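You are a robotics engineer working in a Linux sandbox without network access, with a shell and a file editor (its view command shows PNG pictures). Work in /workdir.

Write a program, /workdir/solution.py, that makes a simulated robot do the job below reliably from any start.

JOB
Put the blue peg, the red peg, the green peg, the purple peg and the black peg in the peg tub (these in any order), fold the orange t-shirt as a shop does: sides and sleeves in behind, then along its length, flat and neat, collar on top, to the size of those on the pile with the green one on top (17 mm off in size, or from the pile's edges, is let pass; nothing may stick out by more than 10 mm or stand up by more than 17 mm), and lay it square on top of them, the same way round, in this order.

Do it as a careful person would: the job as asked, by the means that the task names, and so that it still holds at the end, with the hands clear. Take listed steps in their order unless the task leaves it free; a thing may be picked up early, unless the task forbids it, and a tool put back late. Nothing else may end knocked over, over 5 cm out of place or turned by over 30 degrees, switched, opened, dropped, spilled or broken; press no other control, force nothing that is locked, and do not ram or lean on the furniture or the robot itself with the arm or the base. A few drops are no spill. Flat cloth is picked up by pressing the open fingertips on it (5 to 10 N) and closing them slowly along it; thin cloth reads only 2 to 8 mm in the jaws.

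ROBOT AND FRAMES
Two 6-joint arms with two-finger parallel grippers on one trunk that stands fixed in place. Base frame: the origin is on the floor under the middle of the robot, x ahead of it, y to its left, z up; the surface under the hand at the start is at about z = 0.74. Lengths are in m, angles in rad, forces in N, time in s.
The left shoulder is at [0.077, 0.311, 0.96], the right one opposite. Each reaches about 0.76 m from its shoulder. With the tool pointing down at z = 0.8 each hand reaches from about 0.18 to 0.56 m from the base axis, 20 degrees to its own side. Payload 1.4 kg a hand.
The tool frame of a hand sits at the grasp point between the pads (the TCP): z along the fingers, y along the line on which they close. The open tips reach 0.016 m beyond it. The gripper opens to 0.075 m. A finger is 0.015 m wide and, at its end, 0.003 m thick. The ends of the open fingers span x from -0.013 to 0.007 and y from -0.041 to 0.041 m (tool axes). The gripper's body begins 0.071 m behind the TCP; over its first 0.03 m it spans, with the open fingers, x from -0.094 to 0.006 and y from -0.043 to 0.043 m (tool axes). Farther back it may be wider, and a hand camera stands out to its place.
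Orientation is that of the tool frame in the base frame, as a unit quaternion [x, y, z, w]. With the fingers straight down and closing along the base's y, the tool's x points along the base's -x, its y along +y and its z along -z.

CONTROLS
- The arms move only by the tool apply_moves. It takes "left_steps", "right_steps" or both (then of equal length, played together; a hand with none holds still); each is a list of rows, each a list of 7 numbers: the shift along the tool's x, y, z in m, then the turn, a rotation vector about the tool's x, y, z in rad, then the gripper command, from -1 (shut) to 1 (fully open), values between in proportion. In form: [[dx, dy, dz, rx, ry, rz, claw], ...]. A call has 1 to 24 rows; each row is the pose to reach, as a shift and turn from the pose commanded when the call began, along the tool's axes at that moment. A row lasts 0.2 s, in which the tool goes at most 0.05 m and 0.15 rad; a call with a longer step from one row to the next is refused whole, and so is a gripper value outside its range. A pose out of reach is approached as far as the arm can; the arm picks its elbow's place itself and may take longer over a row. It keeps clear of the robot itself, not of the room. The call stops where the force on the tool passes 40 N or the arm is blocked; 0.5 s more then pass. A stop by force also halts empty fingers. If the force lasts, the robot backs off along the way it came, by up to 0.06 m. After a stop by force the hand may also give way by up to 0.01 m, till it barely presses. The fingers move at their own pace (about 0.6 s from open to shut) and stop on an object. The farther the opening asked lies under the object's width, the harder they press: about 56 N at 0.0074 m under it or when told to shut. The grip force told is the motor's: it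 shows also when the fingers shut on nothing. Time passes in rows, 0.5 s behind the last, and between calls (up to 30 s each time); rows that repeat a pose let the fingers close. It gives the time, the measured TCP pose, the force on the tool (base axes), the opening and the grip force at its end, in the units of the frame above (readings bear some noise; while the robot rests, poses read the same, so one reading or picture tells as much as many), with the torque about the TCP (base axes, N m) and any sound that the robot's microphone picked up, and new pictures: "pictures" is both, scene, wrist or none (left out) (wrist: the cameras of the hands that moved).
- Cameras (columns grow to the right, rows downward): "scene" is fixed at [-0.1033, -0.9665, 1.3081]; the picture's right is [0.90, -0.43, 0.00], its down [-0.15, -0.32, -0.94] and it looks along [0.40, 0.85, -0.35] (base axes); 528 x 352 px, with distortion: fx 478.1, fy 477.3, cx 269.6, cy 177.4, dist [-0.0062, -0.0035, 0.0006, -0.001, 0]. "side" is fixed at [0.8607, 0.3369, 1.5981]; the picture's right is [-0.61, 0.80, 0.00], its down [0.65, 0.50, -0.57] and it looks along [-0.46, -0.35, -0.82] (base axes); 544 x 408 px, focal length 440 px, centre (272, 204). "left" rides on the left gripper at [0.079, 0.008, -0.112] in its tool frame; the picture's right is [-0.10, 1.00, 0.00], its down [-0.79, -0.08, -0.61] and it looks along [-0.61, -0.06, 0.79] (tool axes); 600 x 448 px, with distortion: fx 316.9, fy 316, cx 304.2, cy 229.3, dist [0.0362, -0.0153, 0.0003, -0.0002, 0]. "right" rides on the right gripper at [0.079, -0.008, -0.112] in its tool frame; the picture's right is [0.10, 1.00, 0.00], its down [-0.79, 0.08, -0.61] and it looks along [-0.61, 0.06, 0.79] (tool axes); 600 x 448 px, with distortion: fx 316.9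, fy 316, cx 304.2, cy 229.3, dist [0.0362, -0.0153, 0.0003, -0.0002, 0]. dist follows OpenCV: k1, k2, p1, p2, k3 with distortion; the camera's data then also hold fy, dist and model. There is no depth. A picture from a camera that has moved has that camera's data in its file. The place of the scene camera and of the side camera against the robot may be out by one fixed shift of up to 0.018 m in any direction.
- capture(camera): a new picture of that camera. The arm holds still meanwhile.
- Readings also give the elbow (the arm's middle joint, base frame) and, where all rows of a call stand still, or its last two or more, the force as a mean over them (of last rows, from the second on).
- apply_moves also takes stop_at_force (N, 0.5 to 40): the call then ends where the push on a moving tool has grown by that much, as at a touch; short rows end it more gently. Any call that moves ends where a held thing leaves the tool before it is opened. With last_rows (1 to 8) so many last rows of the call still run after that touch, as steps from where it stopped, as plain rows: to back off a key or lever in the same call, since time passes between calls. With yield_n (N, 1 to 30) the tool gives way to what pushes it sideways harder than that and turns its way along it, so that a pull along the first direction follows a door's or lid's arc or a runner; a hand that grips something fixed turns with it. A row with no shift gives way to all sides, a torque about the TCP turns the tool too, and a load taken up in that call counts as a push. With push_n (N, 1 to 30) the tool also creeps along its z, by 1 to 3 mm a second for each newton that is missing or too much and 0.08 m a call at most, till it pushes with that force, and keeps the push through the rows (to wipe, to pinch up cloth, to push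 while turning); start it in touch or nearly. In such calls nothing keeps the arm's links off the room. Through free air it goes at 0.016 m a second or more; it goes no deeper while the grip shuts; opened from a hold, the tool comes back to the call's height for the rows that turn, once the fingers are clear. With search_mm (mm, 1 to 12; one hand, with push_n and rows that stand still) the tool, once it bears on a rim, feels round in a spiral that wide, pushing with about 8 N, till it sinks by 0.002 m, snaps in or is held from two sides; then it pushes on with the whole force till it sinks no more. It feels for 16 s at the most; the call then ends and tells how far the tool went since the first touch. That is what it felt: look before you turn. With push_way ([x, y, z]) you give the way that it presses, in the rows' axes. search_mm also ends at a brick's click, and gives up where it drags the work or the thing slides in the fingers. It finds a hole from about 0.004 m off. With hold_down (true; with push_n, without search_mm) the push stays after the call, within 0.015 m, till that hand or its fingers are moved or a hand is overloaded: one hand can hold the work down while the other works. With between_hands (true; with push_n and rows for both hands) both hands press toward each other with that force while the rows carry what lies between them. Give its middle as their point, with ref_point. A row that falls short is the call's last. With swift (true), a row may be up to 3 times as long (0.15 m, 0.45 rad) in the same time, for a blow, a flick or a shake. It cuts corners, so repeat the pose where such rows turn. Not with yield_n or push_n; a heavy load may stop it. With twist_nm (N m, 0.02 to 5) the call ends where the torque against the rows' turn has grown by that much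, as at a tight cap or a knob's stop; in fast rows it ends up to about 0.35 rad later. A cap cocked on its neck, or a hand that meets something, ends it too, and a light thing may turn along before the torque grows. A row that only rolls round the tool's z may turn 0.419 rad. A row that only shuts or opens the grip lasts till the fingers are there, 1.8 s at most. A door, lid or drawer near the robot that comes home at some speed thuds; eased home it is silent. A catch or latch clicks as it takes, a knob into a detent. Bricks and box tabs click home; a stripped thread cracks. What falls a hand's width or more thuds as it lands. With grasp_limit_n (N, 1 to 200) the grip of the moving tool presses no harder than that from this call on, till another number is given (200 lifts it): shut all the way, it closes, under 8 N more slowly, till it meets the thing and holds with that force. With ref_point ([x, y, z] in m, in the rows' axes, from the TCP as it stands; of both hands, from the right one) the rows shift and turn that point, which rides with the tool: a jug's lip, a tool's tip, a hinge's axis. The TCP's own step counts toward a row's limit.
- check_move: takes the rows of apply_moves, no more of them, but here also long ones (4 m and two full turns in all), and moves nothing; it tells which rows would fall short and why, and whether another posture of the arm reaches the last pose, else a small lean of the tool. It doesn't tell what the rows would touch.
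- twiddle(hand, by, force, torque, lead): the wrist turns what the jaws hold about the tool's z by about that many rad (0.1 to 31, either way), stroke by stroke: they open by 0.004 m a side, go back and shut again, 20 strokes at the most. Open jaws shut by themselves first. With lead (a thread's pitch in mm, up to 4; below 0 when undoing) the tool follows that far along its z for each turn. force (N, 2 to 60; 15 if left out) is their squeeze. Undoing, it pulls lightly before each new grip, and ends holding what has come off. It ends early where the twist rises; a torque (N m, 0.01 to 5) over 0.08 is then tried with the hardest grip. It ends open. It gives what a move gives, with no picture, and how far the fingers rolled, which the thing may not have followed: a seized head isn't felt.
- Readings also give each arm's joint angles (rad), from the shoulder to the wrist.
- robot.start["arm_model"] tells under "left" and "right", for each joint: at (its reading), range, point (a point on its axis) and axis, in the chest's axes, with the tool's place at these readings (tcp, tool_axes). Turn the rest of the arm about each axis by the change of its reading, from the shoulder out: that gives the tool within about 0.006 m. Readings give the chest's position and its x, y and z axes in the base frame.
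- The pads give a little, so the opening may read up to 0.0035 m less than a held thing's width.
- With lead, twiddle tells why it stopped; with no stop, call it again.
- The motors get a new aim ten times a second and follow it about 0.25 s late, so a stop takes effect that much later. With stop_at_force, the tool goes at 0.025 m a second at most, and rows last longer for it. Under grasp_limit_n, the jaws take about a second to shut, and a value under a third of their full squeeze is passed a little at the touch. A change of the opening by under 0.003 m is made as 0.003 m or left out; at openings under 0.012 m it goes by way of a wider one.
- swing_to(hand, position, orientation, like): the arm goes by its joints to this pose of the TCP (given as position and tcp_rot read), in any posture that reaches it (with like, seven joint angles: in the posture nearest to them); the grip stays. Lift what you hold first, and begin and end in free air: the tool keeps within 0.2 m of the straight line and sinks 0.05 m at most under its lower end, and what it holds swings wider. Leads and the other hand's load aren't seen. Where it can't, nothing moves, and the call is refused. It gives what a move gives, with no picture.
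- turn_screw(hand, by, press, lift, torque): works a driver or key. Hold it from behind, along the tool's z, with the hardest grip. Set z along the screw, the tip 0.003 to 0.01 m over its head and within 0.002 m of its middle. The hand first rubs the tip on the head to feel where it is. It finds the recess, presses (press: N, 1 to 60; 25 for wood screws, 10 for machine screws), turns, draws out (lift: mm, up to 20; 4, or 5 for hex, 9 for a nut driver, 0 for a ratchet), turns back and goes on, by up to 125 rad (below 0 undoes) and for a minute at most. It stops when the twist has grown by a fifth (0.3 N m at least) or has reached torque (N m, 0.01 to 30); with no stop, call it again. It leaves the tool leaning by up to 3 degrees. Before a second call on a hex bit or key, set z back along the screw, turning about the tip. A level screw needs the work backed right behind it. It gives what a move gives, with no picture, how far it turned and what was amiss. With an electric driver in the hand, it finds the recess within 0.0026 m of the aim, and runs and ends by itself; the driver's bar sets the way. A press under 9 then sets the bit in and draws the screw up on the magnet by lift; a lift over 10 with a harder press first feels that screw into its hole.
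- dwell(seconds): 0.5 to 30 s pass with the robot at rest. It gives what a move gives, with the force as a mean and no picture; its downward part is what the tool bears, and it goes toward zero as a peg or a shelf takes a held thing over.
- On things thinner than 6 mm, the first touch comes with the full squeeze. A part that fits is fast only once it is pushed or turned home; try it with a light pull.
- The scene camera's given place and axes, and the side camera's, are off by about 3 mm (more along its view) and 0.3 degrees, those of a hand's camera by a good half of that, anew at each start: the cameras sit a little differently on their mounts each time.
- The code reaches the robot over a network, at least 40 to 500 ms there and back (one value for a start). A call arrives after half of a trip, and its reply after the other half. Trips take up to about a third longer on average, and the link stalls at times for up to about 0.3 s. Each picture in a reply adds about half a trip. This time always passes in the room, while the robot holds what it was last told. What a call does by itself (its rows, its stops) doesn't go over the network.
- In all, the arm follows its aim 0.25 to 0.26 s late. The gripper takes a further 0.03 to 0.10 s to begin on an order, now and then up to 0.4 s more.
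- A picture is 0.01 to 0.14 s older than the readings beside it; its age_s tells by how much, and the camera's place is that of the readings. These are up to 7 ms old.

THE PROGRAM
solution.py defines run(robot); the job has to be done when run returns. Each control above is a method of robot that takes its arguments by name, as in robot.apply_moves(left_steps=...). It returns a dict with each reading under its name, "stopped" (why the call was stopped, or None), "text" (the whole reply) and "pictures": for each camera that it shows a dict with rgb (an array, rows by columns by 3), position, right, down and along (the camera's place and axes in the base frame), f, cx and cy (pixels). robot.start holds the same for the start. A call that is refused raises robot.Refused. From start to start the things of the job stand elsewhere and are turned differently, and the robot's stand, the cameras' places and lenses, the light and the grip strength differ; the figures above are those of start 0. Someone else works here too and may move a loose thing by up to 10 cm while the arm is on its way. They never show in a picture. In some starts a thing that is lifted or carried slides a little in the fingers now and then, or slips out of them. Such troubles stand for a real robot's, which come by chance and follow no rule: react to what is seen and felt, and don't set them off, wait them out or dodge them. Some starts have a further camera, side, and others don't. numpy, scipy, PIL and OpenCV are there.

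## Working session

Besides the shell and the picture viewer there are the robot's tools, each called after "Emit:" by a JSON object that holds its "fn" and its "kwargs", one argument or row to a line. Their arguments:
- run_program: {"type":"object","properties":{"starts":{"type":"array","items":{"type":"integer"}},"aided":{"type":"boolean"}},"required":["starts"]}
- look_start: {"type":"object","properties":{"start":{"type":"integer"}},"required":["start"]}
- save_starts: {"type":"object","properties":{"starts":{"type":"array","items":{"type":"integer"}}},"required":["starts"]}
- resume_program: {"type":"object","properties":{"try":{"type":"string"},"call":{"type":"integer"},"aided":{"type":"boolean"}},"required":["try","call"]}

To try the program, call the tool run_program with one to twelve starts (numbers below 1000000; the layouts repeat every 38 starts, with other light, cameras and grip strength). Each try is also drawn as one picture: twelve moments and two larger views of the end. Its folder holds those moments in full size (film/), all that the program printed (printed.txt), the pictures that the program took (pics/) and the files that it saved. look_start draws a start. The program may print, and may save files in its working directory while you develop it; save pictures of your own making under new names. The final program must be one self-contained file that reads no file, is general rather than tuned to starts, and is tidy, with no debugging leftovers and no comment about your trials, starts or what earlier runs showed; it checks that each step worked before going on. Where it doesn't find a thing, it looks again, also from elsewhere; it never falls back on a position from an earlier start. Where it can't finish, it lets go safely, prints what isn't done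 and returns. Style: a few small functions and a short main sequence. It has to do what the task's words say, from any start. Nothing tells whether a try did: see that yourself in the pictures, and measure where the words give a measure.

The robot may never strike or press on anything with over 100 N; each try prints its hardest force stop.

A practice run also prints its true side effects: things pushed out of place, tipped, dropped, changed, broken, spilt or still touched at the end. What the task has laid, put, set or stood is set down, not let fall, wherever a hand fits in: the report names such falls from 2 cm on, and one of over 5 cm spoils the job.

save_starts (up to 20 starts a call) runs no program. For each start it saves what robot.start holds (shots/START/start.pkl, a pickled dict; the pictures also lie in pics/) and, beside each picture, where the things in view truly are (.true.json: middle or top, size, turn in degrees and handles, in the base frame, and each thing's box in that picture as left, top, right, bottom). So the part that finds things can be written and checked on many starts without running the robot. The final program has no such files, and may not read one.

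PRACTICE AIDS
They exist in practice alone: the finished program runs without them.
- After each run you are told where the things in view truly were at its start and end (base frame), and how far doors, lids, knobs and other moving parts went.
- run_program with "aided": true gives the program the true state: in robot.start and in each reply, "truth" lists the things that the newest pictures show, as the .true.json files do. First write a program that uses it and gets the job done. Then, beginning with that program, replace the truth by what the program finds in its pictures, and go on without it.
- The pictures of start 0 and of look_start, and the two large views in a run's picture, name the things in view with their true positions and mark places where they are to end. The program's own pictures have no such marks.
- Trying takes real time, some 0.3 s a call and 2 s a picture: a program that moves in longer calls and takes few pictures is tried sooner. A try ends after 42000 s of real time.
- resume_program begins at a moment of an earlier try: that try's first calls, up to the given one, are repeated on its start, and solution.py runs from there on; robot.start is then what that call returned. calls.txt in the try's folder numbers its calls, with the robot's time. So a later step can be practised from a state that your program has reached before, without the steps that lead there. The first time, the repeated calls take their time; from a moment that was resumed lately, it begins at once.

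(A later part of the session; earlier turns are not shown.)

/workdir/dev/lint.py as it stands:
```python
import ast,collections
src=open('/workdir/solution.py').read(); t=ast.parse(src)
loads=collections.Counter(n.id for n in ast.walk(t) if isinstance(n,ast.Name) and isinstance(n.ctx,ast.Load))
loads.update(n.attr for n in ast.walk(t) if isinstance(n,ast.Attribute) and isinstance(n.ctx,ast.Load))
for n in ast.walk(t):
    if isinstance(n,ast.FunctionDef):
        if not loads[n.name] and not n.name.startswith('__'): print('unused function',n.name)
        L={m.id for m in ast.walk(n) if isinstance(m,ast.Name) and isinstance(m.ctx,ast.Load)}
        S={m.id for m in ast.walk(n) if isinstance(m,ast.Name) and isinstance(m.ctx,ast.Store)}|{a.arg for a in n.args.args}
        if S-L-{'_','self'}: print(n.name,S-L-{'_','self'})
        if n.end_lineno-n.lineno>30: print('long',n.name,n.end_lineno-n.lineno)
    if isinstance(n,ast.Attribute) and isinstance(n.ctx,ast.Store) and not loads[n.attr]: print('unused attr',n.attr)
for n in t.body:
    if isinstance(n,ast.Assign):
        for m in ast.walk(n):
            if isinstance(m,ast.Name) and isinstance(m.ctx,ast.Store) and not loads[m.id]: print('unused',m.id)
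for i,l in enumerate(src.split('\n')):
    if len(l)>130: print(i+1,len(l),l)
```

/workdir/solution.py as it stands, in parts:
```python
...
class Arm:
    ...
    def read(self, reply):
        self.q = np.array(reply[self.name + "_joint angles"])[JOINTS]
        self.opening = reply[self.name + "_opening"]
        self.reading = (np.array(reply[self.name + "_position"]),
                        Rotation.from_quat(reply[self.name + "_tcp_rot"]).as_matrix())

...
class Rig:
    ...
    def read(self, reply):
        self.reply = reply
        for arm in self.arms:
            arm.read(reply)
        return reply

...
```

View /workdir/dev/a.png

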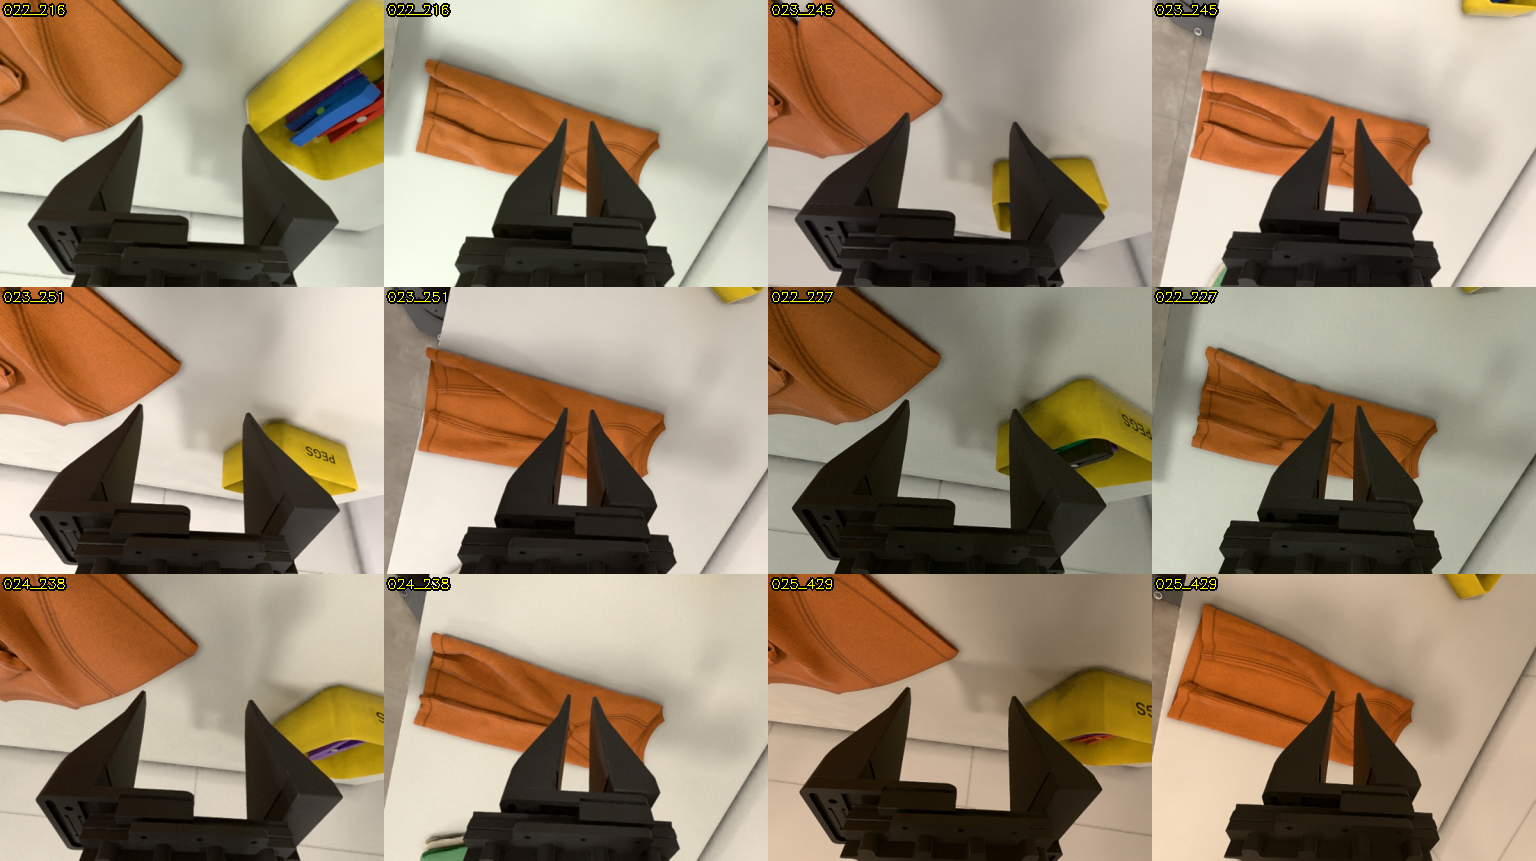

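```bash
cd /workdir; wc -l src/*.py solution.py; cat src/c_cloth.py
```

```text
   352 src/a_arm.py
   279 src/b_see.py
   613 src/c_cloth.py
   175 src/c_pegs.py
    22 src/d_main.py
  1405 solution.py
  2846 total


# ---------------------------------------------------------------- handling cloth

PACKET = np.array([0.229, 0.189])
PILE_TOP = TABLE + 0.042
NARROW = 0.016                                  # with this opening the fingers hide little of a picture
BESIDE = 0.007                                  # how far beside an edge the outer fingertip is set down
THIN, THICK = 0.034, 0.042                      # openings for pinching an edge of the shirt, and the fold across it


def stance(arm, p, yaw, side=0, tilt=0, least=-25):
    """The hand's orientation nearest to a wanted one (in degrees) with which it reaches a place and the air above it."""
    options = [(abs(t - tilt - 1) + 2 * abs(turn) + 1.5 * abs(lean), t, turn, lean)
               for t, turn, lean in product(range(least, 56, 5), (0, -12, 12, -25, 25), (0, -10, 10, -20, 20, -35, 35))]
    for _, t, turn, lean in sorted(options):
        R = pointing(yaw + rad(turn), rad(t), rad(side + lean))
        if arm.reaches(p, R) and arm.reaches(p + 0.02 * UP - 0.02 * R[:, 2], R):
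            return R
    raise Failed(f"the place {np.round(p[:2], 2)} is out of the {arm.name} arm's reach")


def hover(rig, arm, p, R, z):
    """The shirt's outline, taken to lie at the height z, from just above a place that the hand is going to touch."""
    p = p + 0.03 * UP - 0.03 * R[:, 2]
    if box_distance(p[None], *rig.obstacles["tub"])[0] < 0.07:
        p[2] = RIM + 0.018
    rig.go(arm, p, R, OPEN)
    pic = rig.look(arm)
    return pic.ground(pic.cloth, z)


def touch(rig, hands, gap, press, rise):
    """Sets the open fingertips of one hand or both down from a small height and presses them on."""
    for arm, (p, R) in hands.items():
        if np.linalg.norm(arm.goal()[0] - p) > 0.12:
            rig.go(arm, p + (rise + 0.015) * UP - 0.02 * R[:, 2], R, gap)
    for arm, (p, R) in hands.items():
        arm.line(p + rise * UP, R, gap, pace=0.02)
    rig.settle(*hands)
    for arm, (p, R) in hands.items():
        arm.line(p, R, pace=0.008).stay(press=press)
    rig.play()
    for arm in hands:
        note(rig, "touch", arm=arm, snap=len(hands) > 1)


def holding(arms, least=0.0008):
    return all(least < arm.opening < 0.015 for arm in arms)


def let_go(rig, arms, onward, gap=0.02, sweep=0.025):
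    """Opens the fingers and strokes what they held flat."""
    for arm in arms:
        p = arm.goal()[0]
        arm.line(p + 0.004 * onward, gap=gap).line(p + 0.008 * onward).line(p + sweep * onward + 0.006 * UP, pace=0.01)
        arm.line(p + (sweep + 0.005) * onward + 0.04 * UP)
    rig.play()


def put_down(rig):
    """Lowers whatever the hands still hold, and opens them."""
    for arm in rig.arms:
        p = arm.goal()[0]
        if arm.gap == 0 and arm.opening > 0.0008:
            tops = [box[2] for box in rig.obstacles.values() if box[2] < TRAVEL and box_distance(at(p, 0)[None], *box)[0] < 0.03]
            with suppress(Failed):
                arm.line(at(p, max([TABLE, *tops]) + 0.02), pace=0.015)
    rig.play()
    for arm in rig.arms:
        if arm.gap == 0:
            arm.stay(3, gap=0.04)
    rig.play()


def pinch(rig, hands, inward, gap, rise, least):
    """Pinches edges up: one fingertip goes down beside the edge and closes on the other, which holds the cloth.
    Gives how much farther in than meant each hand came down."""
    across = {arm: at(R[:, 1], 0) * np.sign(R[:, 1] @ inward) for arm, (_, R) in hands.items()}
    inner = {arm: edge + (gap - BESIDE) * across[arm] for arm, (edge, _) in hands.items()}
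    touch(rig, {arm: (inner[arm] - gap / 2 * across[arm], hands[arm][1]) for arm in hands}, gap, 4.3, rise)
    deeper = {arm: (arm.pose()[0] - arm.goal()[0]) @ inward for arm in hands}
    for i, width in enumerate([*np.linspace(gap, 0.013, int((gap - 0.013) / 0.007) + 2)[1:], 0, 0, 0]):
        for arm in hands:
            arm.step(inner[arm] - max(width / 2, 0.002) * across[arm], hands[arm][1], width, 4.3 - 0.4 * (i % 2))
    done = rig.play()
    for arm in hands:
        note(rig, "shut", arm=arm, snap=len(hands) > 1)
    if not (done and holding(hands, least)):
        let_go(rig, hands, -inward * done)
        raise Failed("the shirt could not be pinched")
    return deeper


def drag(rig, start, end, spot, z, press):
    """Presses the open fingertips on a spot of a thing and slides that from one pose to another; gives the pose aimed at."""
    arm, turn, options = rig.right, end[2] - start[2], []
    first, last = placed(start, spot, z), placed(end, spot, z)

    def tilts(p, yaw):
        return [t for t in rad(sorted(range(-25, 56, 5), key=abs))
                if arm.reaches(p, pointing(yaw, t)) and arm.reaches(p + 0.03 * UP, pointing(yaw, t))]

    for off in rad(np.arange(-60, 61, 12)):
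        yaw = (arm.bearing(first) + arm.bearing(last) - turn) / 2 + off
        pairs = product(tilts(first, yaw)[:1], tilts(last, yaw + turn)[:1])
        options += [(abs(a) + abs(b) + 0.1 * abs(off), yaw, a, b) for a, b in pairs]
    if abs(turn) > 1 and min(options, default=[1])[0] > 0.6:
        return drag(rig, start, np.r_[end[:2], start[2] + turn / 3], spot, z, press)
    if not options:
        raise Failed(f"the way from {np.round(start[:2], 2)} to {np.round(end[:2], 2)} is out of reach")
    _, yaw, a, b = min(options)
    touch(rig, {arm: (first, pointing(yaw, a))}, OPEN, press, 0.016 if z < TABLE + 0.01 else 0.03)
    target = arm.pose()[0] + last - first
    for s in np.linspace(0, 1, int(max(np.linalg.norm(last - first) / 0.012, abs(turn) / 0.08)) + 2)[1:]:
        arm.step(placed(start + s * (end - start), spot, z), pointing(yaw + 1.025 * s * turn, a + s * (b - a)), press=press)
    arm.stay(press=0.9 * press)
    done = rig.play()
    for _ in range(3):
        note(rig, "dragged", target - arm.pose()[0], arm=arm)
        short = at(target - arm.pose()[0], 0)
        if not done or np.linalg.norm(short) < 0.02:
            break
        arm.line(arm.goal()[0] + short, press=press, pace=0.008)
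        done = rig.play()
    here = at(arm.pose()[0], z)
    arm.line(here).line(here + 0.03 * UP)
    rig.play()
    return end


class Hold:
    """Both hands pinch the end of the folded shirt that lies away from its collar."""

    def __init__(self, rig, pose, outline, gap, offsets=None):
        """With the hands' known offsets the grips are set square to the shirt; without, they follow its edge."""
        self.rig, self.offsets = rig, {}
        end, ahead, hands, grips = np.percentile(outline[:, 0], 3), heading(pose[2]), {}, {}

        def grip(points, side):
            v = max(edge_at(points, end + 0.05, side) - 0.022, 0.058)
            return median(points[(np.abs(side * points[:, 1] - v) < 0.012) & (np.abs(points[:, 0] - end) < 0.04), 0]), side * v

        self.tilt = 25 if grip(outline, 1)[1] - grip(outline, -1)[1] > 0.132 else 30
        for arm in (rig.right, rig.left):
            side = self.side(arm, pose)
            u, v = grip(outline, side)
            p = placed(pose, (u, v), TABLE + 0.005)
            R = self.facing(arm, p + 0.012 * ahead, pose, 4)
            seen = placed(pose, grip(local(pose, hover(rig, arm, p + 0.012 * ahead + 0.006 * UP, R, p[2])), side), p[2])
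            note(rig, "grip", arm.name, np.array([u, v]), "offset", seen - p)
            if np.linalg.norm(seen - p) > 0.04:
                raise Failed("the shirt has moved")
            grips[arm], self.offsets[arm], hands[arm] = (u, side * v), seen - p, (seen, R)
        if offsets:
            along = {arm: (p - offsets[arm]) @ ahead for arm, (p, _) in hands.items()}
            hands = {arm: (p + (np.mean([*along.values()]) - along[arm]) * ahead, R) for arm, (p, R) in hands.items()}
            grips = {arm: (np.mean([u for u, _ in grips.values()]), v) for arm, (_, v) in grips.items()}
        deeper = pinch(rig, hands, ahead, gap, 0.024, 0.002)
        self.grips = {arm: (u + gap - BESIDE + deeper[arm], v) for arm, (u, v) in grips.items()}
        self.u = np.mean([u for u, _ in self.grips.values()])
        note(rig, "deeper", np.array([*deeper.values()]))

    @staticmethod
    def side(arm, frame):
        return arm.side * np.sign(np.cos(frame[2]))

    def facing(self, arm, p, frame, lean):
        """The hand points to the shirt's middle line, leaning out of the other hand's way."""
        side = self.side(arm, frame)
        return stance(arm, p, frame[2] - side * np.pi / 2, side * lean, self.tilt, self.tilt)

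    def poses(self, frame, u, z, slope):
        """The hands' poses at a place along a frame and a height, with the cloth hanging from them at a slope in degrees."""
        cos, sin = heading(rad(slope))[:2]
        places = {arm: placed(frame, (u + (depth - self.u) * cos, self.side(arm, frame) * v), z - (depth - self.u) * sin)
                  + self.offsets[arm] for arm, (depth, v) in self.grips.items()}
        return {arm: (p, self.facing(arm, p, frame, 5 + 17 * cos)) for arm, p in places.items()}

    def reaches(self, frame, *way):
        with suppress(Failed):
            return self.poses(frame, *way)

    def carry(self, frame, *ways, again=True):
        """Takes the hands through some (place along a frame, height, slope)."""
        for way in ways:
            ends = self.poses(frame, *way)
            count = int(max(np.linalg.norm(p - arm.goal()[0]) for arm, (p, _) in ends.items()) / 0.016) + 1
            for arm, (p, R) in ends.items():
                p0, R0 = arm.goal()
                for s in np.arange(1, count + 1) / count:
                    arm.step(p0 + s * (p - p0), blend(R0, R, s))
        done = self.rig.play()
        for arm in self.grips:
            note(self.rig, "carried", done, arm=arm, snap=True)
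        if not holding(self.grips):
            raise Failed("the shirt slipped out of a hand")
        if not done and again:
            self.carry(frame, ways[-1], again=False)

    def lift(self, frame, *way):
        """Lifts the end a little; if it slips, puts it back."""
        low = {arm: arm.goal() for arm in self.grips}
        try:
            self.carry(frame, way)
        except Failed:
            for arm, (p, R) in low.items():
                arm.line(p + 0.005 * UP, R, pace=0.015)
            let_go(self.rig, self.grips, -heading(frame[2]))
            raise


# ---------------------------------------------------------------- folding the shirt

ALONG, LINES = (0.02, 0.34), (0.084, 0.092)     # the side folds: distances from the hem, and from the middle line
CUFF = np.array([0.295, 0.245])                 # where the sleeve's corner lies once the hem's corner is folded in
RIM_POINTS = np.vstack([np.linspace(a, b, int(np.linalg.norm(b - a) / 0.005) + 2)
                        for a, b in zip(OUTLINE, np.roll(OUTLINE, -1, 0))])


def see_shirt(rig, shirt, known):
    """The shirt's pose, found by a known part of its outline, and its whole outline in that frame."""
    rig.park(rig.left)
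    for _ in range(3):
        pics = [rig.overlook(rig.right, placed(shirt, (0.22, 0.11 * side)), 0.39, -side * rad(75), NARROW) for side in (1, -1)]
        points = merged(*(pic.ground(pic.cloth, TABLE + 0.004) for pic in pics), shirt)
        before, shirt = shirt, align(known, points, shirt)
        note(rig, "shirt", shirt, shirt - before, pics=pics)
        if np.linalg.norm(shirt[:2] - before[:2]) < 0.04:
            break
    return shirt, local(shirt, points)


def room(rig, points):
    return min(box_distance(points, *rig.obstacles[name]).min() for name in ("pile", "tub"))


def bring_near(rig, shirt, outline, edge, awkward):
    """Slides the shirt, as far as there is room, to where it is least awkward; gives its new pose, or None if it stays."""
    rim = placed(shirt, outline[::15])
    hem, least = min(rim[:, 0]), min(0.04, room(rig, rim))

    def cost(shift):
        overhang = max(min(edge + 0.01, hem), 0.265) - hem - shift[0]
        return (max(awkward(shift), 0) + 0.2 * np.linalg.norm(shift) + 0.015 * shift.any()
                + 3 * max(overhang, 0) + 3 * max(least - room(rig, rim + shift), 0))

    shift = min((np.array([x, y, 0]) / 100 for x, y in product(range(-12, 10), range(-14, 21))), key=cost)
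    note(rig, "slide", shift, "edge", edge, "room", room(rig, rim), room(rig, rim + shift), "far", awkward(0 * shift), awkward(shift))
    if not shift.any():
        return None
    right, left = edge_at(outline, 0.13, -1), edge_at(outline, 0.13, 1)
    way = local((0, 0, shirt[2]), shift / np.linalg.norm(shift))
    lead = min(0.15, ((left + right) / 2 - 0.06) / (abs(way[1]) + 1e-6))
    return drag(rig, shirt, shirt + shift, (0.23, 0.4 * (left - right)) + lead * way, CLOTH, 3.0)


def fold_corner(rig, shirt, side, guess, corner, lines, attempt):
    """Pinches the outline near a guess and lays it over the fold line, as the given corner of the open shirt or as it lies."""
    arm, inward = rig.right, -side * heading(shirt[2] + np.pi / 2)
    outward, within, along, lands, slack = ((135, 0.04, 0.02, 0.02, 0.01) if guess[0] < 0.07 else
                                            (76, 0.035 if corner is None else 0.07, -0.003, -0.011, 0.006))
    guess = placed(shirt, np.multiply(guess, [1, side]), CLOTH)
    points = hover(rig, arm, guess, stance(arm, guess + 0.015 * inward, shirt[2], -4 * side), CLOTH)
    points = points[np.linalg.norm(points - guess, axis=1) < within]
    if len(points) < 10:
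        raise Failed("a corner of the shirt is not where it should be")
    seen = points[np.argsort(points @ heading(shirt[2] + side * rad(outward)))[-3:]].mean(0)
    corner = local(shirt, seen) * [1, side] if corner is None else corner
    line = np.interp(corner[0], ALONG, lines)
    note(rig, "corner", side, corner, "line", line, "off", local(shirt, seen) - local(shirt, guess))
    place = at(seen, TABLE + 0.002) + along * heading(shirt[2])
    R0 = stance(arm, place + 0.012 * inward, shirt[2], -4 * side, (0, 0, -8, 8)[attempt % 4])
    pinch(rig, {arm: (place, R0)}, inward, THIN, 0.016, 0.0015 if attempt < 2 else 0.0008)
    start, flap = arm.goal()[0], max(corner[1] + BESIDE - THIN - line, 0.015)
    floor = np.clip(arm.pose()[0][2] - 0.003, TABLE, TABLE + 0.012)
    end = placed(shirt, (corner[0] + lands, side * (line - flap + slack)), floor + (0.02 if side > 0 and flap > 0.1 else 0.012))
    R1 = stance(arm, end, shirt[2], 15 * side)
    for a in np.linspace(0, np.pi, int(np.linalg.norm(end - start) / 0.015) + 2)[1:]:
        share = 0.3 * (1 - np.cos(a)) + 0.4 * a / np.pi
        arm.line(start + share * (end - start) + 0.7 * flap * np.sin(a) * UP, blend(R0, R1, share))
    if not rig.play() and holding([arm]):
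        arm.line(end, R1, pace=0.015)
        rig.play()
    note(rig, "laid", arm=arm)
    let_go(rig, [arm], inward)


def sticking_out(outline, side, lines):
    """What is left to fold on one side, as (where it lies, which corner of the open shirt it is, if known)."""
< truncated lines 299-339 >
...:
    """The frame along the middle of the shirt with its sides folded, and the outline in it."""
    stations = np.array([0.04, 0.13, 0.22, 0.31, 0.39])
    right, left = (np.array([edge_at(outline, u, side) for u in stations]) for side in (-1, 1))
    slope, middle = np.polyfit(stations, (left - right) / 2, 1)
    note(None, "strip", right, left, "length", np.percentile(outline[:, 0], [3, 99.5]))
    return np.r_[placed(shirt, (0, middle))[:2], shirt[2] + slope], local((0, middle, slope), outline)


def fold_length(rig, strip, outline, edge):
    """Lifts the hem with both hands, which draws the shirt nearer, and lays it on the shoulders; gives its rough pose."""
    fold = max(edge + 0.04, 0.27)
    moved = bring_near(rig, strip, outline, edge, lambda shift: rig.left.span((fold + 0.17, strip[1] + shift[1] + 0.07)) - 0.58)

    def take():
        pose, rim = centred(*see_shirt(rig, strip if moved is None else moved, outline))
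        hold = Hold(rig, pose, rim, THIN)
        hold.lift(pose, hold.u + 0.015, TABLE + 0.07, 60)
        return pose, rim, hold

    strip, outline, hold = retry(take)
    back = hold.u + fold - 0.04 - strip[0]
    hold.carry(strip, (back, TABLE + 0.27, 85))
    hold.carry(strip, (back + 0.015, TABLE + 0.19, 95), (back + 0.08, TABLE + 0.168, 115), (back + 0.14, TABLE + 0.12, 140))
    pic = rig.look(rig.right)
    guess = np.r_[placed(strip, (fold - 0.21 - strip[0], -0.008))[:2], strip[2]]
    points = pic.ground(pic.cloth, TABLE + 0.004) - hold.offsets[rig.right]
    collar = outline[(outline[:, 0] > 0.41) & (np.abs(outline[:, 1]) < 0.07)]
    base = align(collar, points[local(guess, points)[:, 0] > 0.36], guess, 0.013)
    note(rig, "base", local(guess, placed(base, (0.4, 0))) - (0.4, 0), base[2] - guess[2], pics=[pic])
    end = 0.445 - hold.u
    hold.carry(np.r_[placed(base, (0, 0.013))[:2], base[2]], (end - 0.02, TABLE + 0.055, 165), (end, TABLE + 0.025, 180))
    rig.settle(*rig.arms, within=0.004)
    let_go(rig, rig.arms, heading(base[2]))
    return np.r_[placed(base, (0.34, 0))[:2], base[2]]


def fold_shirt(rig, shirt):
    """Folds the sides in and the hem up; gives the folded shirt's pose and the table's near edge."""
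    find_pile(rig, placed(shirt, [(0.17, -0.42), (0.17, -0.55), (0.0, -0.45), (0.33, -0.45)]))
    shirt, outline = see_shirt(rig, shirt, RIM_POINTS)
    edge = table_edge(rig.overlook(rig.right, shirt, 0.35, rad(-80)), shirt)
    for side in (-1, 1):
        shirt, outline = fold_side(rig, shirt, outline, side, edge)
    save(rig, "strip", shirt=shirt, outline=outline, edge=edge)
    packet, size, _ = see_packet(rig, fold_length(rig, shirt, outline, edge), TABLE)
    if np.abs(size - PACKET).max() > 0.04:
        raise Failed(f"the folded shirt measures {np.round(size, 3)} m")
    return packet, edge


# ---------------------------------------------------------------- onto the pile

AROUND = np.array([[0, 0.2, 0], [0, -0.2, 0], [0.15, 0, 0]])     # further places to look, from a guess
THICK_SIDES = np.array([0.0, 0.004])            # by this much its raised sides make the laid shirt look larger from above


def find_pile(rig, places):
    """The pose of the pile's top shirt, from straight above it."""
    def see(pic):
        patch = max(pic.blobs("green", 1500), key=len, default=None)
        if patch is not None and see_pile(pic) is None:
            pic = rig.overlook(rig.right, pic.ground(patch, PILE_TOP).mean(0), 0.4, -np.pi / 2, NARROW)
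        return see_pile(pic)

    rig.obstacles.pop("pile", None)
    pile = search(rig, rig.right, "pile with the green t-shirt", see, places)
    again = see_pile(rig.overlook(rig.right, pile, 0.4, pile[2] - np.pi / 2, NARROW))
    pile = pile if again is None else again
    rig.obstacles["pile"] = pile, PACKET, PILE_TOP
    note(rig, "pile", pile, truth="green")
    return pile


def see_packet(rig, guess, z):
    """Pose (middle, heading to the collar), size and outline of the folded shirt that lies on the height z."""
    def see(pic):
        patches = [(pic, pixels) for pixels in pic.blobs("orange", 4000) if len(pixels) > 100]
        return min(patches, key=lambda patch: np.linalg.norm(local(guess, pic.ground(patch[1], z).mean(0))), default=None)

    rig.park(rig.left)
    for _ in range(3):
        yaw = wrap(guess[2], np.pi) + (np.pi / 2 if z == TABLE else -np.pi / 2)
        pic = rig.overlook(rig.right, guess, 0.355 + z - TABLE, yaw, NARROW)
        pic, pixels = see(pic) or search(rig, rig.right, "folded shirt", see, guess + AROUND)
        box = fit_box(pic, pixels[::2], z + np.array([0.004, 0.016]))
        points = pic.ground(pixels, z + 0.012)
        before, (guess, size) = guess, frame_round(points, guess[2] + wrap(box[0][2] - guess[2], np.pi / 2))
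        note(rig, "packet", guess, size, "fit", box[1], box[2], pics=[pic], truth="orange")
        if np.linalg.norm(guess[:2] - before[:2]) < 0.025:
            break
    return guess, size, local(guess, points)


def move_to(rig, see, pose, goal, z, press):
    """Slides a folded thing, with the fingertips pressed on it at the height z, till it is seen near a goal."""
    for attempt in range(4):
        way, turn = local(goal, pose), abs(pose[2] - goal[2])
        if np.linalg.norm(way) < 0.02 + 0.004 * attempt and turn < 0.2 + 0.03 * attempt:
            return pose
        lead = 0.04 * (z > TABLE + 0.03 and np.linalg.norm(way) > 0.1)
        pose = see(drag(rig, pose, goal, -lead * way / np.linalg.norm(way), z, press))
    if np.linalg.norm(pose[:2] - goal[:2]) > 0.04 or abs(pose[2] - goal[2]) > rad(22):
        raise Failed(f"a folded shirt could not be slid to {np.round(goal[:2], 2)}")
    return pose


BENDS = np.c_[[-5.5, -3.5, -2, -1, 0, 1, 2, 3.5, 5.5]]      # curvatures along which a push can steer the pile
STRIDES = 0.012 * np.arange(45)
SIDES = np.array([1, -1j])[:, None, None]       # which way its near and its left side are pushed; the plane is taken as complex
SPOTS = -SIDES * (PACKET[:, None, None] / 2 + 0.007j * BENDS)        # where they are pushed for each bend


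def arcs(arm, place, yaw, edge, spare):
    """Where pushes take the pile, by side, bend and stride: its places (NaN if out of reach) and headings."""
    yaw = np.asarray(yaw)[..., None, None, None] + BENDS * STRIDES * np.abs(SIDES)
    ahead = SIDES * np.exp(1j * yaw)
    place = np.asarray(place)[..., None, None, None] + STRIDES[1] * (np.cumsum(ahead, -1) - ahead)
    spot = place + SPOTS * np.exp(1j * yaw)
    out = spot - complex(*arm.points[0, :2])
    fits = np.abs(out) + spare < 0.515 + 0.155 * np.maximum(np.cos(np.angle(out / ahead)), -0.3)
    fits &= (spot.real - spare > edge + 0.04) & (((spot - 0.06 * ahead).real - spare > 0.265) | (spot.imag + spare < -0.62))
    return np.where(np.logical_and.accumulate(fits, -1) | (STRIDES == 0), place, np.nan), yaw


def steer(arm, pile, home, edge):
    """The first of the two pushes that take the pile nearest to its home: its way, its spot and the pile's poses."""
    def miss(place, yaw):
        return np.hypot(np.abs(place - complex(*home[:2])), 0.08 * (yaw - home[2]))

    places, yaws = arcs(arm, complex(*pile[:2]), pile[2], edge, 0)
    effort = (0.01 + 0.1 * SIDES.real + 0.003 * BENDS ** 2) * STRIDES
    cost = miss(*arcs(arm, places, yaws, edge, 0.035)) + 1.5 * effort + 0.004 * (STRIDES > 0)
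    cost = np.nan_to_num(cost, nan=9).min((3, 4, 5)) + effort + (STRIDES < 0.02)
    side, bend, last = np.unravel_index(cost.argmin(), cost.shape)
    path = np.c_[places[side, bend].real, places[side, bend].imag, yaws[side, bend]][:min(last + 1, 9)]
    if cost.min() < miss(complex(*pile[:2]), pile[2]):
        return SIDES[side, 0, 0], SPOTS[side, bend, 0], path
    return None


def push(rig, way, spot, path, clearance):
    """Feels for the table beside the pile and pushes the pile's side just above it with the shut fingertips,
    as far along a path as the hand gets; gives the pose aimed at, and whether the hand ran freely."""
    arm = rig.right
    rig.obstacles.pop("pile", None)

    def poses(turn, tilt, spin):
        middle = spot + 0.009j * way * np.sign(turn)
        stops = [(path[0], middle - 0.032 * way), *((pose, middle - 0.003 * way) for pose in path)]
        hands = [(placed(pose, (c.real, c.imag), TABLE + 0.003), pointing(pose[2] + np.angle(way) + turn, tilt, 0, spin))
                 for pose, c in stops]
        return list(takewhile(lambda hand: arm.reaches(*hand), hands))

    hands = max((poses(*rad(hand)) for hand in product((0, 15, -15, 30, -30), (38, 45, 30), (90, -90))), key=len)
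    note(rig, "push", np.angle(way), np.array([spot.real, spot.imag]), path[0], "to", path[max(len(hands) - 2, 0)], "of", len(path), len(hands) - 1)
    if len(hands) < 3:
        return path[0], True
    touch(rig, {arm: hands[0]}, 0.0, 2.5, 0.018)
    height, rise = np.clip(arm.pose()[0][2], TABLE - 0.006, TABLE + 0.014) + clearance, 0.0
    arm.line(at(hands[0][0], height + 0.01)).line(at(hands[0][0] + hands[1][0], 2 * height) / 2, pace=0.008)
    rig.settle(arm, within=0.004)
    for i, (p, R) in enumerate(hands[1:]):
        arm.line(at(p, height + rise), R, pace=0.015)
        if i % 2 == 0 or i == len(hands) - 2:
            free = rig.play()
            if not free:
                break
            note(rig, "leg", rise, arm=arm)
            rise = np.clip(rise + 0.6 * (height - arm.pose()[0][2]), -0.012, 0.012)
    note(rig, "pushed", arm=arm, snap=True)
    arm.line(at(arm.pose()[0], height + 0.012) - 0.02 * heading(path[i, 2] + np.angle(way)))
    rig.play()
    return path[i], free


def push_back(rig, see, pile, home, edge):
    """Pushes the pile back to where it lay; gives its pose."""
    clearance, home = 0.006, home + [0.008, 0, 0]       # an error toward the trunk cannot be pushed out
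    for attempt in range(12):
        note(rig, "home", local(pile, home), np.degrees(pile[2] - home[2]))
        there = np.linalg.norm(pile[:2] - home[:2]) < 0.015 + 0.0015 * attempt and abs(pile[2] - home[2]) < 0.3
        plan = None if there else steer(rig.right, pile, home, edge)
        if plan is None:
            break
        aim, free = push(rig, *plan, clearance)
        clearance += 0.002 * (not free)
        pile = see(aim)
    return pile


def work_places(rig, edge):
    """Poses side by side for the folded shirt, turned round, and for the pile, in which both hands reach them."""
    def cost(p):
        gap = box_distance(at(p, TABLE)[None], *rig.obstacles["tub"])[0]
        return p[0] - p[1] + 5 * max(0.16 - gap, 0) + 5 * max(rig.right.span(p) - 0.46, 0)

    x, y = min(np.array(list(product(max(edge + 0.1, 0.335) + np.arange(0, 0.06, 0.01), np.arange(-0.2, 0.01, 0.01)))), key=cost)
    return np.array([x, y, np.pi]), np.array([max(edge + 0.105, 0.385), y - 0.228, 0.05])


def pile_offsets(rig, pile):
    """How far each hand has to go from where it reckons, to put its corner of the shirt on the pile's corner."""
    offsets = {}
    for arm in rig.arms:
        p = placed(pile, (-0.09, arm.side * 0.07), PILE_TOP + 0.035)
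        rig.go(arm, p, stance(arm, p, pile[2] - arm.side * np.pi / 2, arm.side * 15, 25, 25), OPEN)
        pic = rig.look(arm)
        points = local(pile, pic.ground(max(pic.blobs("green", 1500), key=len, default=[]), TABLE + 0.03))
        u = median(points[(np.abs(arm.side * points[:, 1] - 0.06) < 0.015) & (points[:, 0] < -0.07), 0])
        offsets[arm] = np.array([u + 0.108, arm.side * (edge_at(points, -0.06, arm.side) - 0.09)])
        note(rig, "probe", arm.name, offsets[arm])
        if np.linalg.norm(offsets[arm]) > 0.04:
            raise Failed("the pile has moved")
    common = np.mean([u for u, _ in offsets.values()])
    return {arm: placed((0, 0, pile[2]), (0.5 * u + 0.35 * common - 0.002 * arm.side - 0.002, v + 0.003 * arm.side), 0)
            for arm, (u, v) in offsets.items()}


def lay_on_pile(rig, packet, pile, offsets):
    """Lifts the folded shirt by its fold and lays it on the pile, collar end first."""
    def take():
        pose, size, outline = see_packet(rig, packet, TABLE)
        hold = Hold(rig, pose, outline, THICK, offsets)
        hold.lift(pose, hold.u + 0.003, TABLE + 0.05, 30)
        return pose, size[0] / 2, hold

    packet, half, hold = retry(take)
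    hang = half - hold.u + 0.005
    top = PILE_TOP + hang + 0.03
    hold.carry(packet, (-0.02, top, 90))
    hold.offsets = offsets
    far = next((u for u in half + np.arange(0.04, -0.2, -0.02) if hold.reaches(pile, u, top, 80)), 0)
    note(rig, "far", far - half)
    hold.carry(pile, (far, top, 80), (far - 0.01, top - 0.055, 75))
    hold.carry(pile, (half - 0.07, PILE_TOP + 0.6 * hang, 50), (hold.u + 0.03, PILE_TOP + 0.05, 20))
    hold.offsets[rig.left] += 0.006 * UP        # the left arm sags at this reach
    hold.carry(pile, (hold.u, PILE_TOP + 0.022, 0))
    rig.settle(*rig.arms)
    note(rig, "down", arm=rig.left)
    note(rig, "down", arm=rig.right)
    let_go(rig, rig.arms, -heading(pile[2]), 0.025, 0.04)


def stack(rig, packet, edge):
    """Brings the pile within reach of both hands, lays the folded shirt over onto it, and pushes it back."""
    turned, near = work_places(rig, edge)
    packet = move_to(rig, lambda guess: see_packet(rig, guess, TABLE)[0], packet, turned, TABLE + 0.015, 5.5)
    home, cover = rig.obstacles["pile"][0], None
    pile = find_pile(rig, [home])
    if np.linalg.norm(pile[:2] - home[:2]) > 0.05:
        home = pile

    def see(guess):
        if cover is None:
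            return find_pile(rig, [guess, home])
        top, _, outline = see_packet(rig, guess, PILE_TOP)
        return align(cover, placed(top, outline), top)

    try:
        pile = move_to(rig, see, pile, near, PILE_TOP - 0.003, 6.5)
        try:
            offsets = pile_offsets(rig, pile)
        except Failed:
            rig.park(rig.left)
            pile = move_to(rig, see, see(pile), near, PILE_TOP - 0.003, 6.5)
            offsets = pile_offsets(rig, pile)
        save(rig, "near", packet=packet, pile=pile, home=home)
        lay_on_pile(rig, packet, pile, offsets)
        packet, size, outline = see_packet(rig, pile, PILE_TOP)
        cover = local(pile, placed(packet, outline))
        note(rig, "LAID", local(pile, packet), np.degrees(packet[2] - pile[2]), size)
        save(rig, "laid", packet=packet, pile=pile, home=home)
    finally:
        put_down(rig)
        rig.park(rig.left)
        end = push_back(rig, see, see(pile) if cover is None else pile, home, edge)
    size = size - THICK_SIDES
    edges = np.abs(np.percentile(cover, [1, 99], axis=0)) - (PACKET + THICK_SIDES) / 2
    if max(np.abs(edges).max(), np.abs(size - PACKET).max()) > 0.017:
        raise Failed(f"the shirt measures {np.round(size, 3)} m and lies up to {np.abs(edges).max():.3f} m off the pile's edges")
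    if np.linalg.norm(end[:2] - home[:2]) > 0.05 or abs(end[2] - home[2]) > rad(30):
        raise Failed("the pile is not back in its place")
```

```bash
cd /workdir; sed -n 295,342p src/c_cloth.py; cat src/d_main.py; cat dev/u1.py
```

```text
        return []
    if (np.linalg.norm(out - HALF[0], axis=1) < 0.015).any() and (sleeve[:, 1] > 0.22).any():
        return [(HALF[0], HALF[0]), (CUFF, HALF[3])]
    tip = sleeve[sleeve[:, 1].argmax()] if len(sleeve) > 15 else out[(out @ [-0.4, 1]).argmax()]
    return [(tip, HALF[0] if tip[0] < 0.07 else HALF[3] if tip[1] > 0.2 else None)]


def fold_side(rig, shirt, outline, side, edge):
    """Folds one side and its sleeve in, then whatever still sticks out; the second side makes up the width."""
    lines, sleeves = np.array(LINES), [(0.32, 0.25), (0.32, 0.25 * side)]
    known = RIM_POINTS[RIM_POINTS[:, 1] > -0.04] if side < 0 else outline[outline[:, 1] < 0.06]

    def awkward(shift):
        far = max(rig.right.span(p + shift) for p in placed(shirt, sleeves)) - 0.63
        return max(far, 0) + 3 * max(0.045 - room(rig, placed(shirt, [CUFF * [1, side]]) + shift), 0)

    moved = bring_near(rig, shirt, outline, edge, awkward)
    if moved is not None:
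        shirt, outline = see_shirt(rig, moved, known)
    if side > 0:
        off = np.array([edge_at(outline, 0.07, -1), edge_at(outline, 0.31, -1)]) - lines + [0, 0.003]
        lines -= np.clip(0.65 * off, -0.015, 0.012)
        note(rig, "right edge off", off)
    for attempt in range(7):
        jobs = sticking_out(outline, side, lines)
        if not jobs:
            return shirt, outline
        try:
            for job in jobs:
                fold_corner(rig, shirt, side, *job, lines, attempt)
        except Failed as e:
            note(rig, "RETRY", e)
        shirt, outline = see_shirt(rig, shirt, known)
    raise Failed("a side of the shirt would not stay folded in")


def centred(shirt, outline):
    """The frame along the middle of the shirt with its sides folded, and the outline in it."""
    stations = np.array([0.04, 0.13, 0.22, 0.31, 0.39])
    right, left = (np.array([edge_at(outline, u, side) for u in stations]) for side in (-1, 1))
    slope, middle = np.polyfit(stations, (left - right) / 2, 1)
    note(None, "strip", right, left, "length", np.percentile(outline[:, 0], [3, 99.5]))
    return np.r_[placed(shirt, (0, middle))[:2], shirt[2] + slope], local((0, middle, slope), outline)


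def fold_length(rig, strip, outline, edge):
    """Lifts the hem with both hands, which draws the shirt nearer, and lays it on the shoulders; gives its rough pose."""
    fold = max(edge + 0.04, 0.27)


# ---------------------------------------------------------------- the job

def run(robot):
    rig = Rig(robot)
    to_do = ["put the pegs in the tub", "fold the t-shirt", "lay it square on the pile"]
    try:
        shirt = retry(lambda: find_shirt(rig))
        clear_pegs(rig, shirt)
        to_do.pop(0)
        packet, edge = fold_shirt(rig, shirt)
        save(rig, "packet", packet=packet, edge=edge)
        to_do.pop(0)
        stack(rig, packet, edge)
    except Exception as reason:
        note(rig, "NOT DONE", to_do, reason)
        print(f"Not done: {'; '.join(to_do)} ({reason}).")
    with suppress(Failed, robot.Refused):
        put_down(rig)
        for arm in rig.arms:
            rig.park(arm)
exec(open('/workdir/dev/u.py').read())
F=[];L=[]
for r in runs(sys.argv[1]):
    p=r.laid; px=max(p.blobs('orange',4000),key=len); box=fit_box(p,px[::2],0.782+np.array([0.004,0.016])); pts=p.ground(px,0.794)
    pose,size=frame_round(pts,r.pile[2]+wrap(box[0][2]-r.pile[2],np.pi/2)); lo,hi=np.percentile(local(r.pile,pts),[1,99],axis=0)
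    print(r.name,'size',((size-[0,0.004])*1e3).round(),'centre',(local(r.pile,pose)*1e3).round(),'rot %.1f'%np.degrees(pose[2]-r.pile[2]),'edges fold/collar/right/left',(np.array([-lo[0]-0.1145,hi[0]-0.1145,-lo[1]-0.0965,hi[1]-0.0965])*1e3).round())
    F+=[view(p,r.pile,0.797,box=(0.229,0.189),res=0.0008,half=(0.145,0.125))]; L+=[r.name]
mont(F,5,'/workdir/dev/a.png',1,L)
```

```bash
cd /workdir; python3 - <<'E'
import re
p='src/c_cloth.py'; s=open(p).read()
def rep(a,b):
    global s
    assert s.count(a)==1,a
    s=s.replace(a,b)
rep("(0.02, 0.34), (0.084, 0.092)","(0.02, 0.34), (0.088, 0.092)")
rep("np.clip(0.65 * off, -0.015, 0.012)","np.clip(0.65 * off, -0.015, [0.012, 0.005])")
rep("(0.5 * u + 0.35 * common - 0.002 * arm.side - 0.002, v + 0.003 * arm.side), 0)","(0.5 * u + 0.35 * common - 0.002 * arm.side - 0.0005, v + 0.003 * arm.side - 0.0015), 0)")
open(p,'w').write(s)
E
python3 tidy.py; python3 dev/lint.py; diff solution.py old/026/solution.py; timeout 500 python3 dev/fake.py 1 17
```

```text
long drag 33
long stack 35
unused function run
1010c1010
< ALONG, LINES = (0.02, 0.34), (0.088, 0.092)     # the side folds: distances from the hem, and from the middle line
---
> ALONG, LINES = (0.02, 0.34), (0.084, 0.092)     # the side folds: distances from the hem, and from the middle line
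1107c1107
<         lines -= np.clip(0.65 * off, -0.015, [0.012, 0.005])
---
>         lines -= np.clip(0.65 * off, -0.015, 0.012)
1324c1324
<     return {arm: placed((0, 0, pile[2]), (0.5 * u + 0.35 * common - 0.002 * arm.side - 0.0005, v + 0.003 * arm.side - 0.0015), 0)
---
>     return {arm: placed((0, 0, pile[2]), (0.5 * u + 0.35 * common - 0.002 * arm.side - 0.002, v + 0.003 * arm.side), 0)
1 t 574
17 t 679
```

```bash
cd /workdir; mkdir -p old/027; cp solution.py old/027/; cp -r src old/027/
```

```text
(no output)
```

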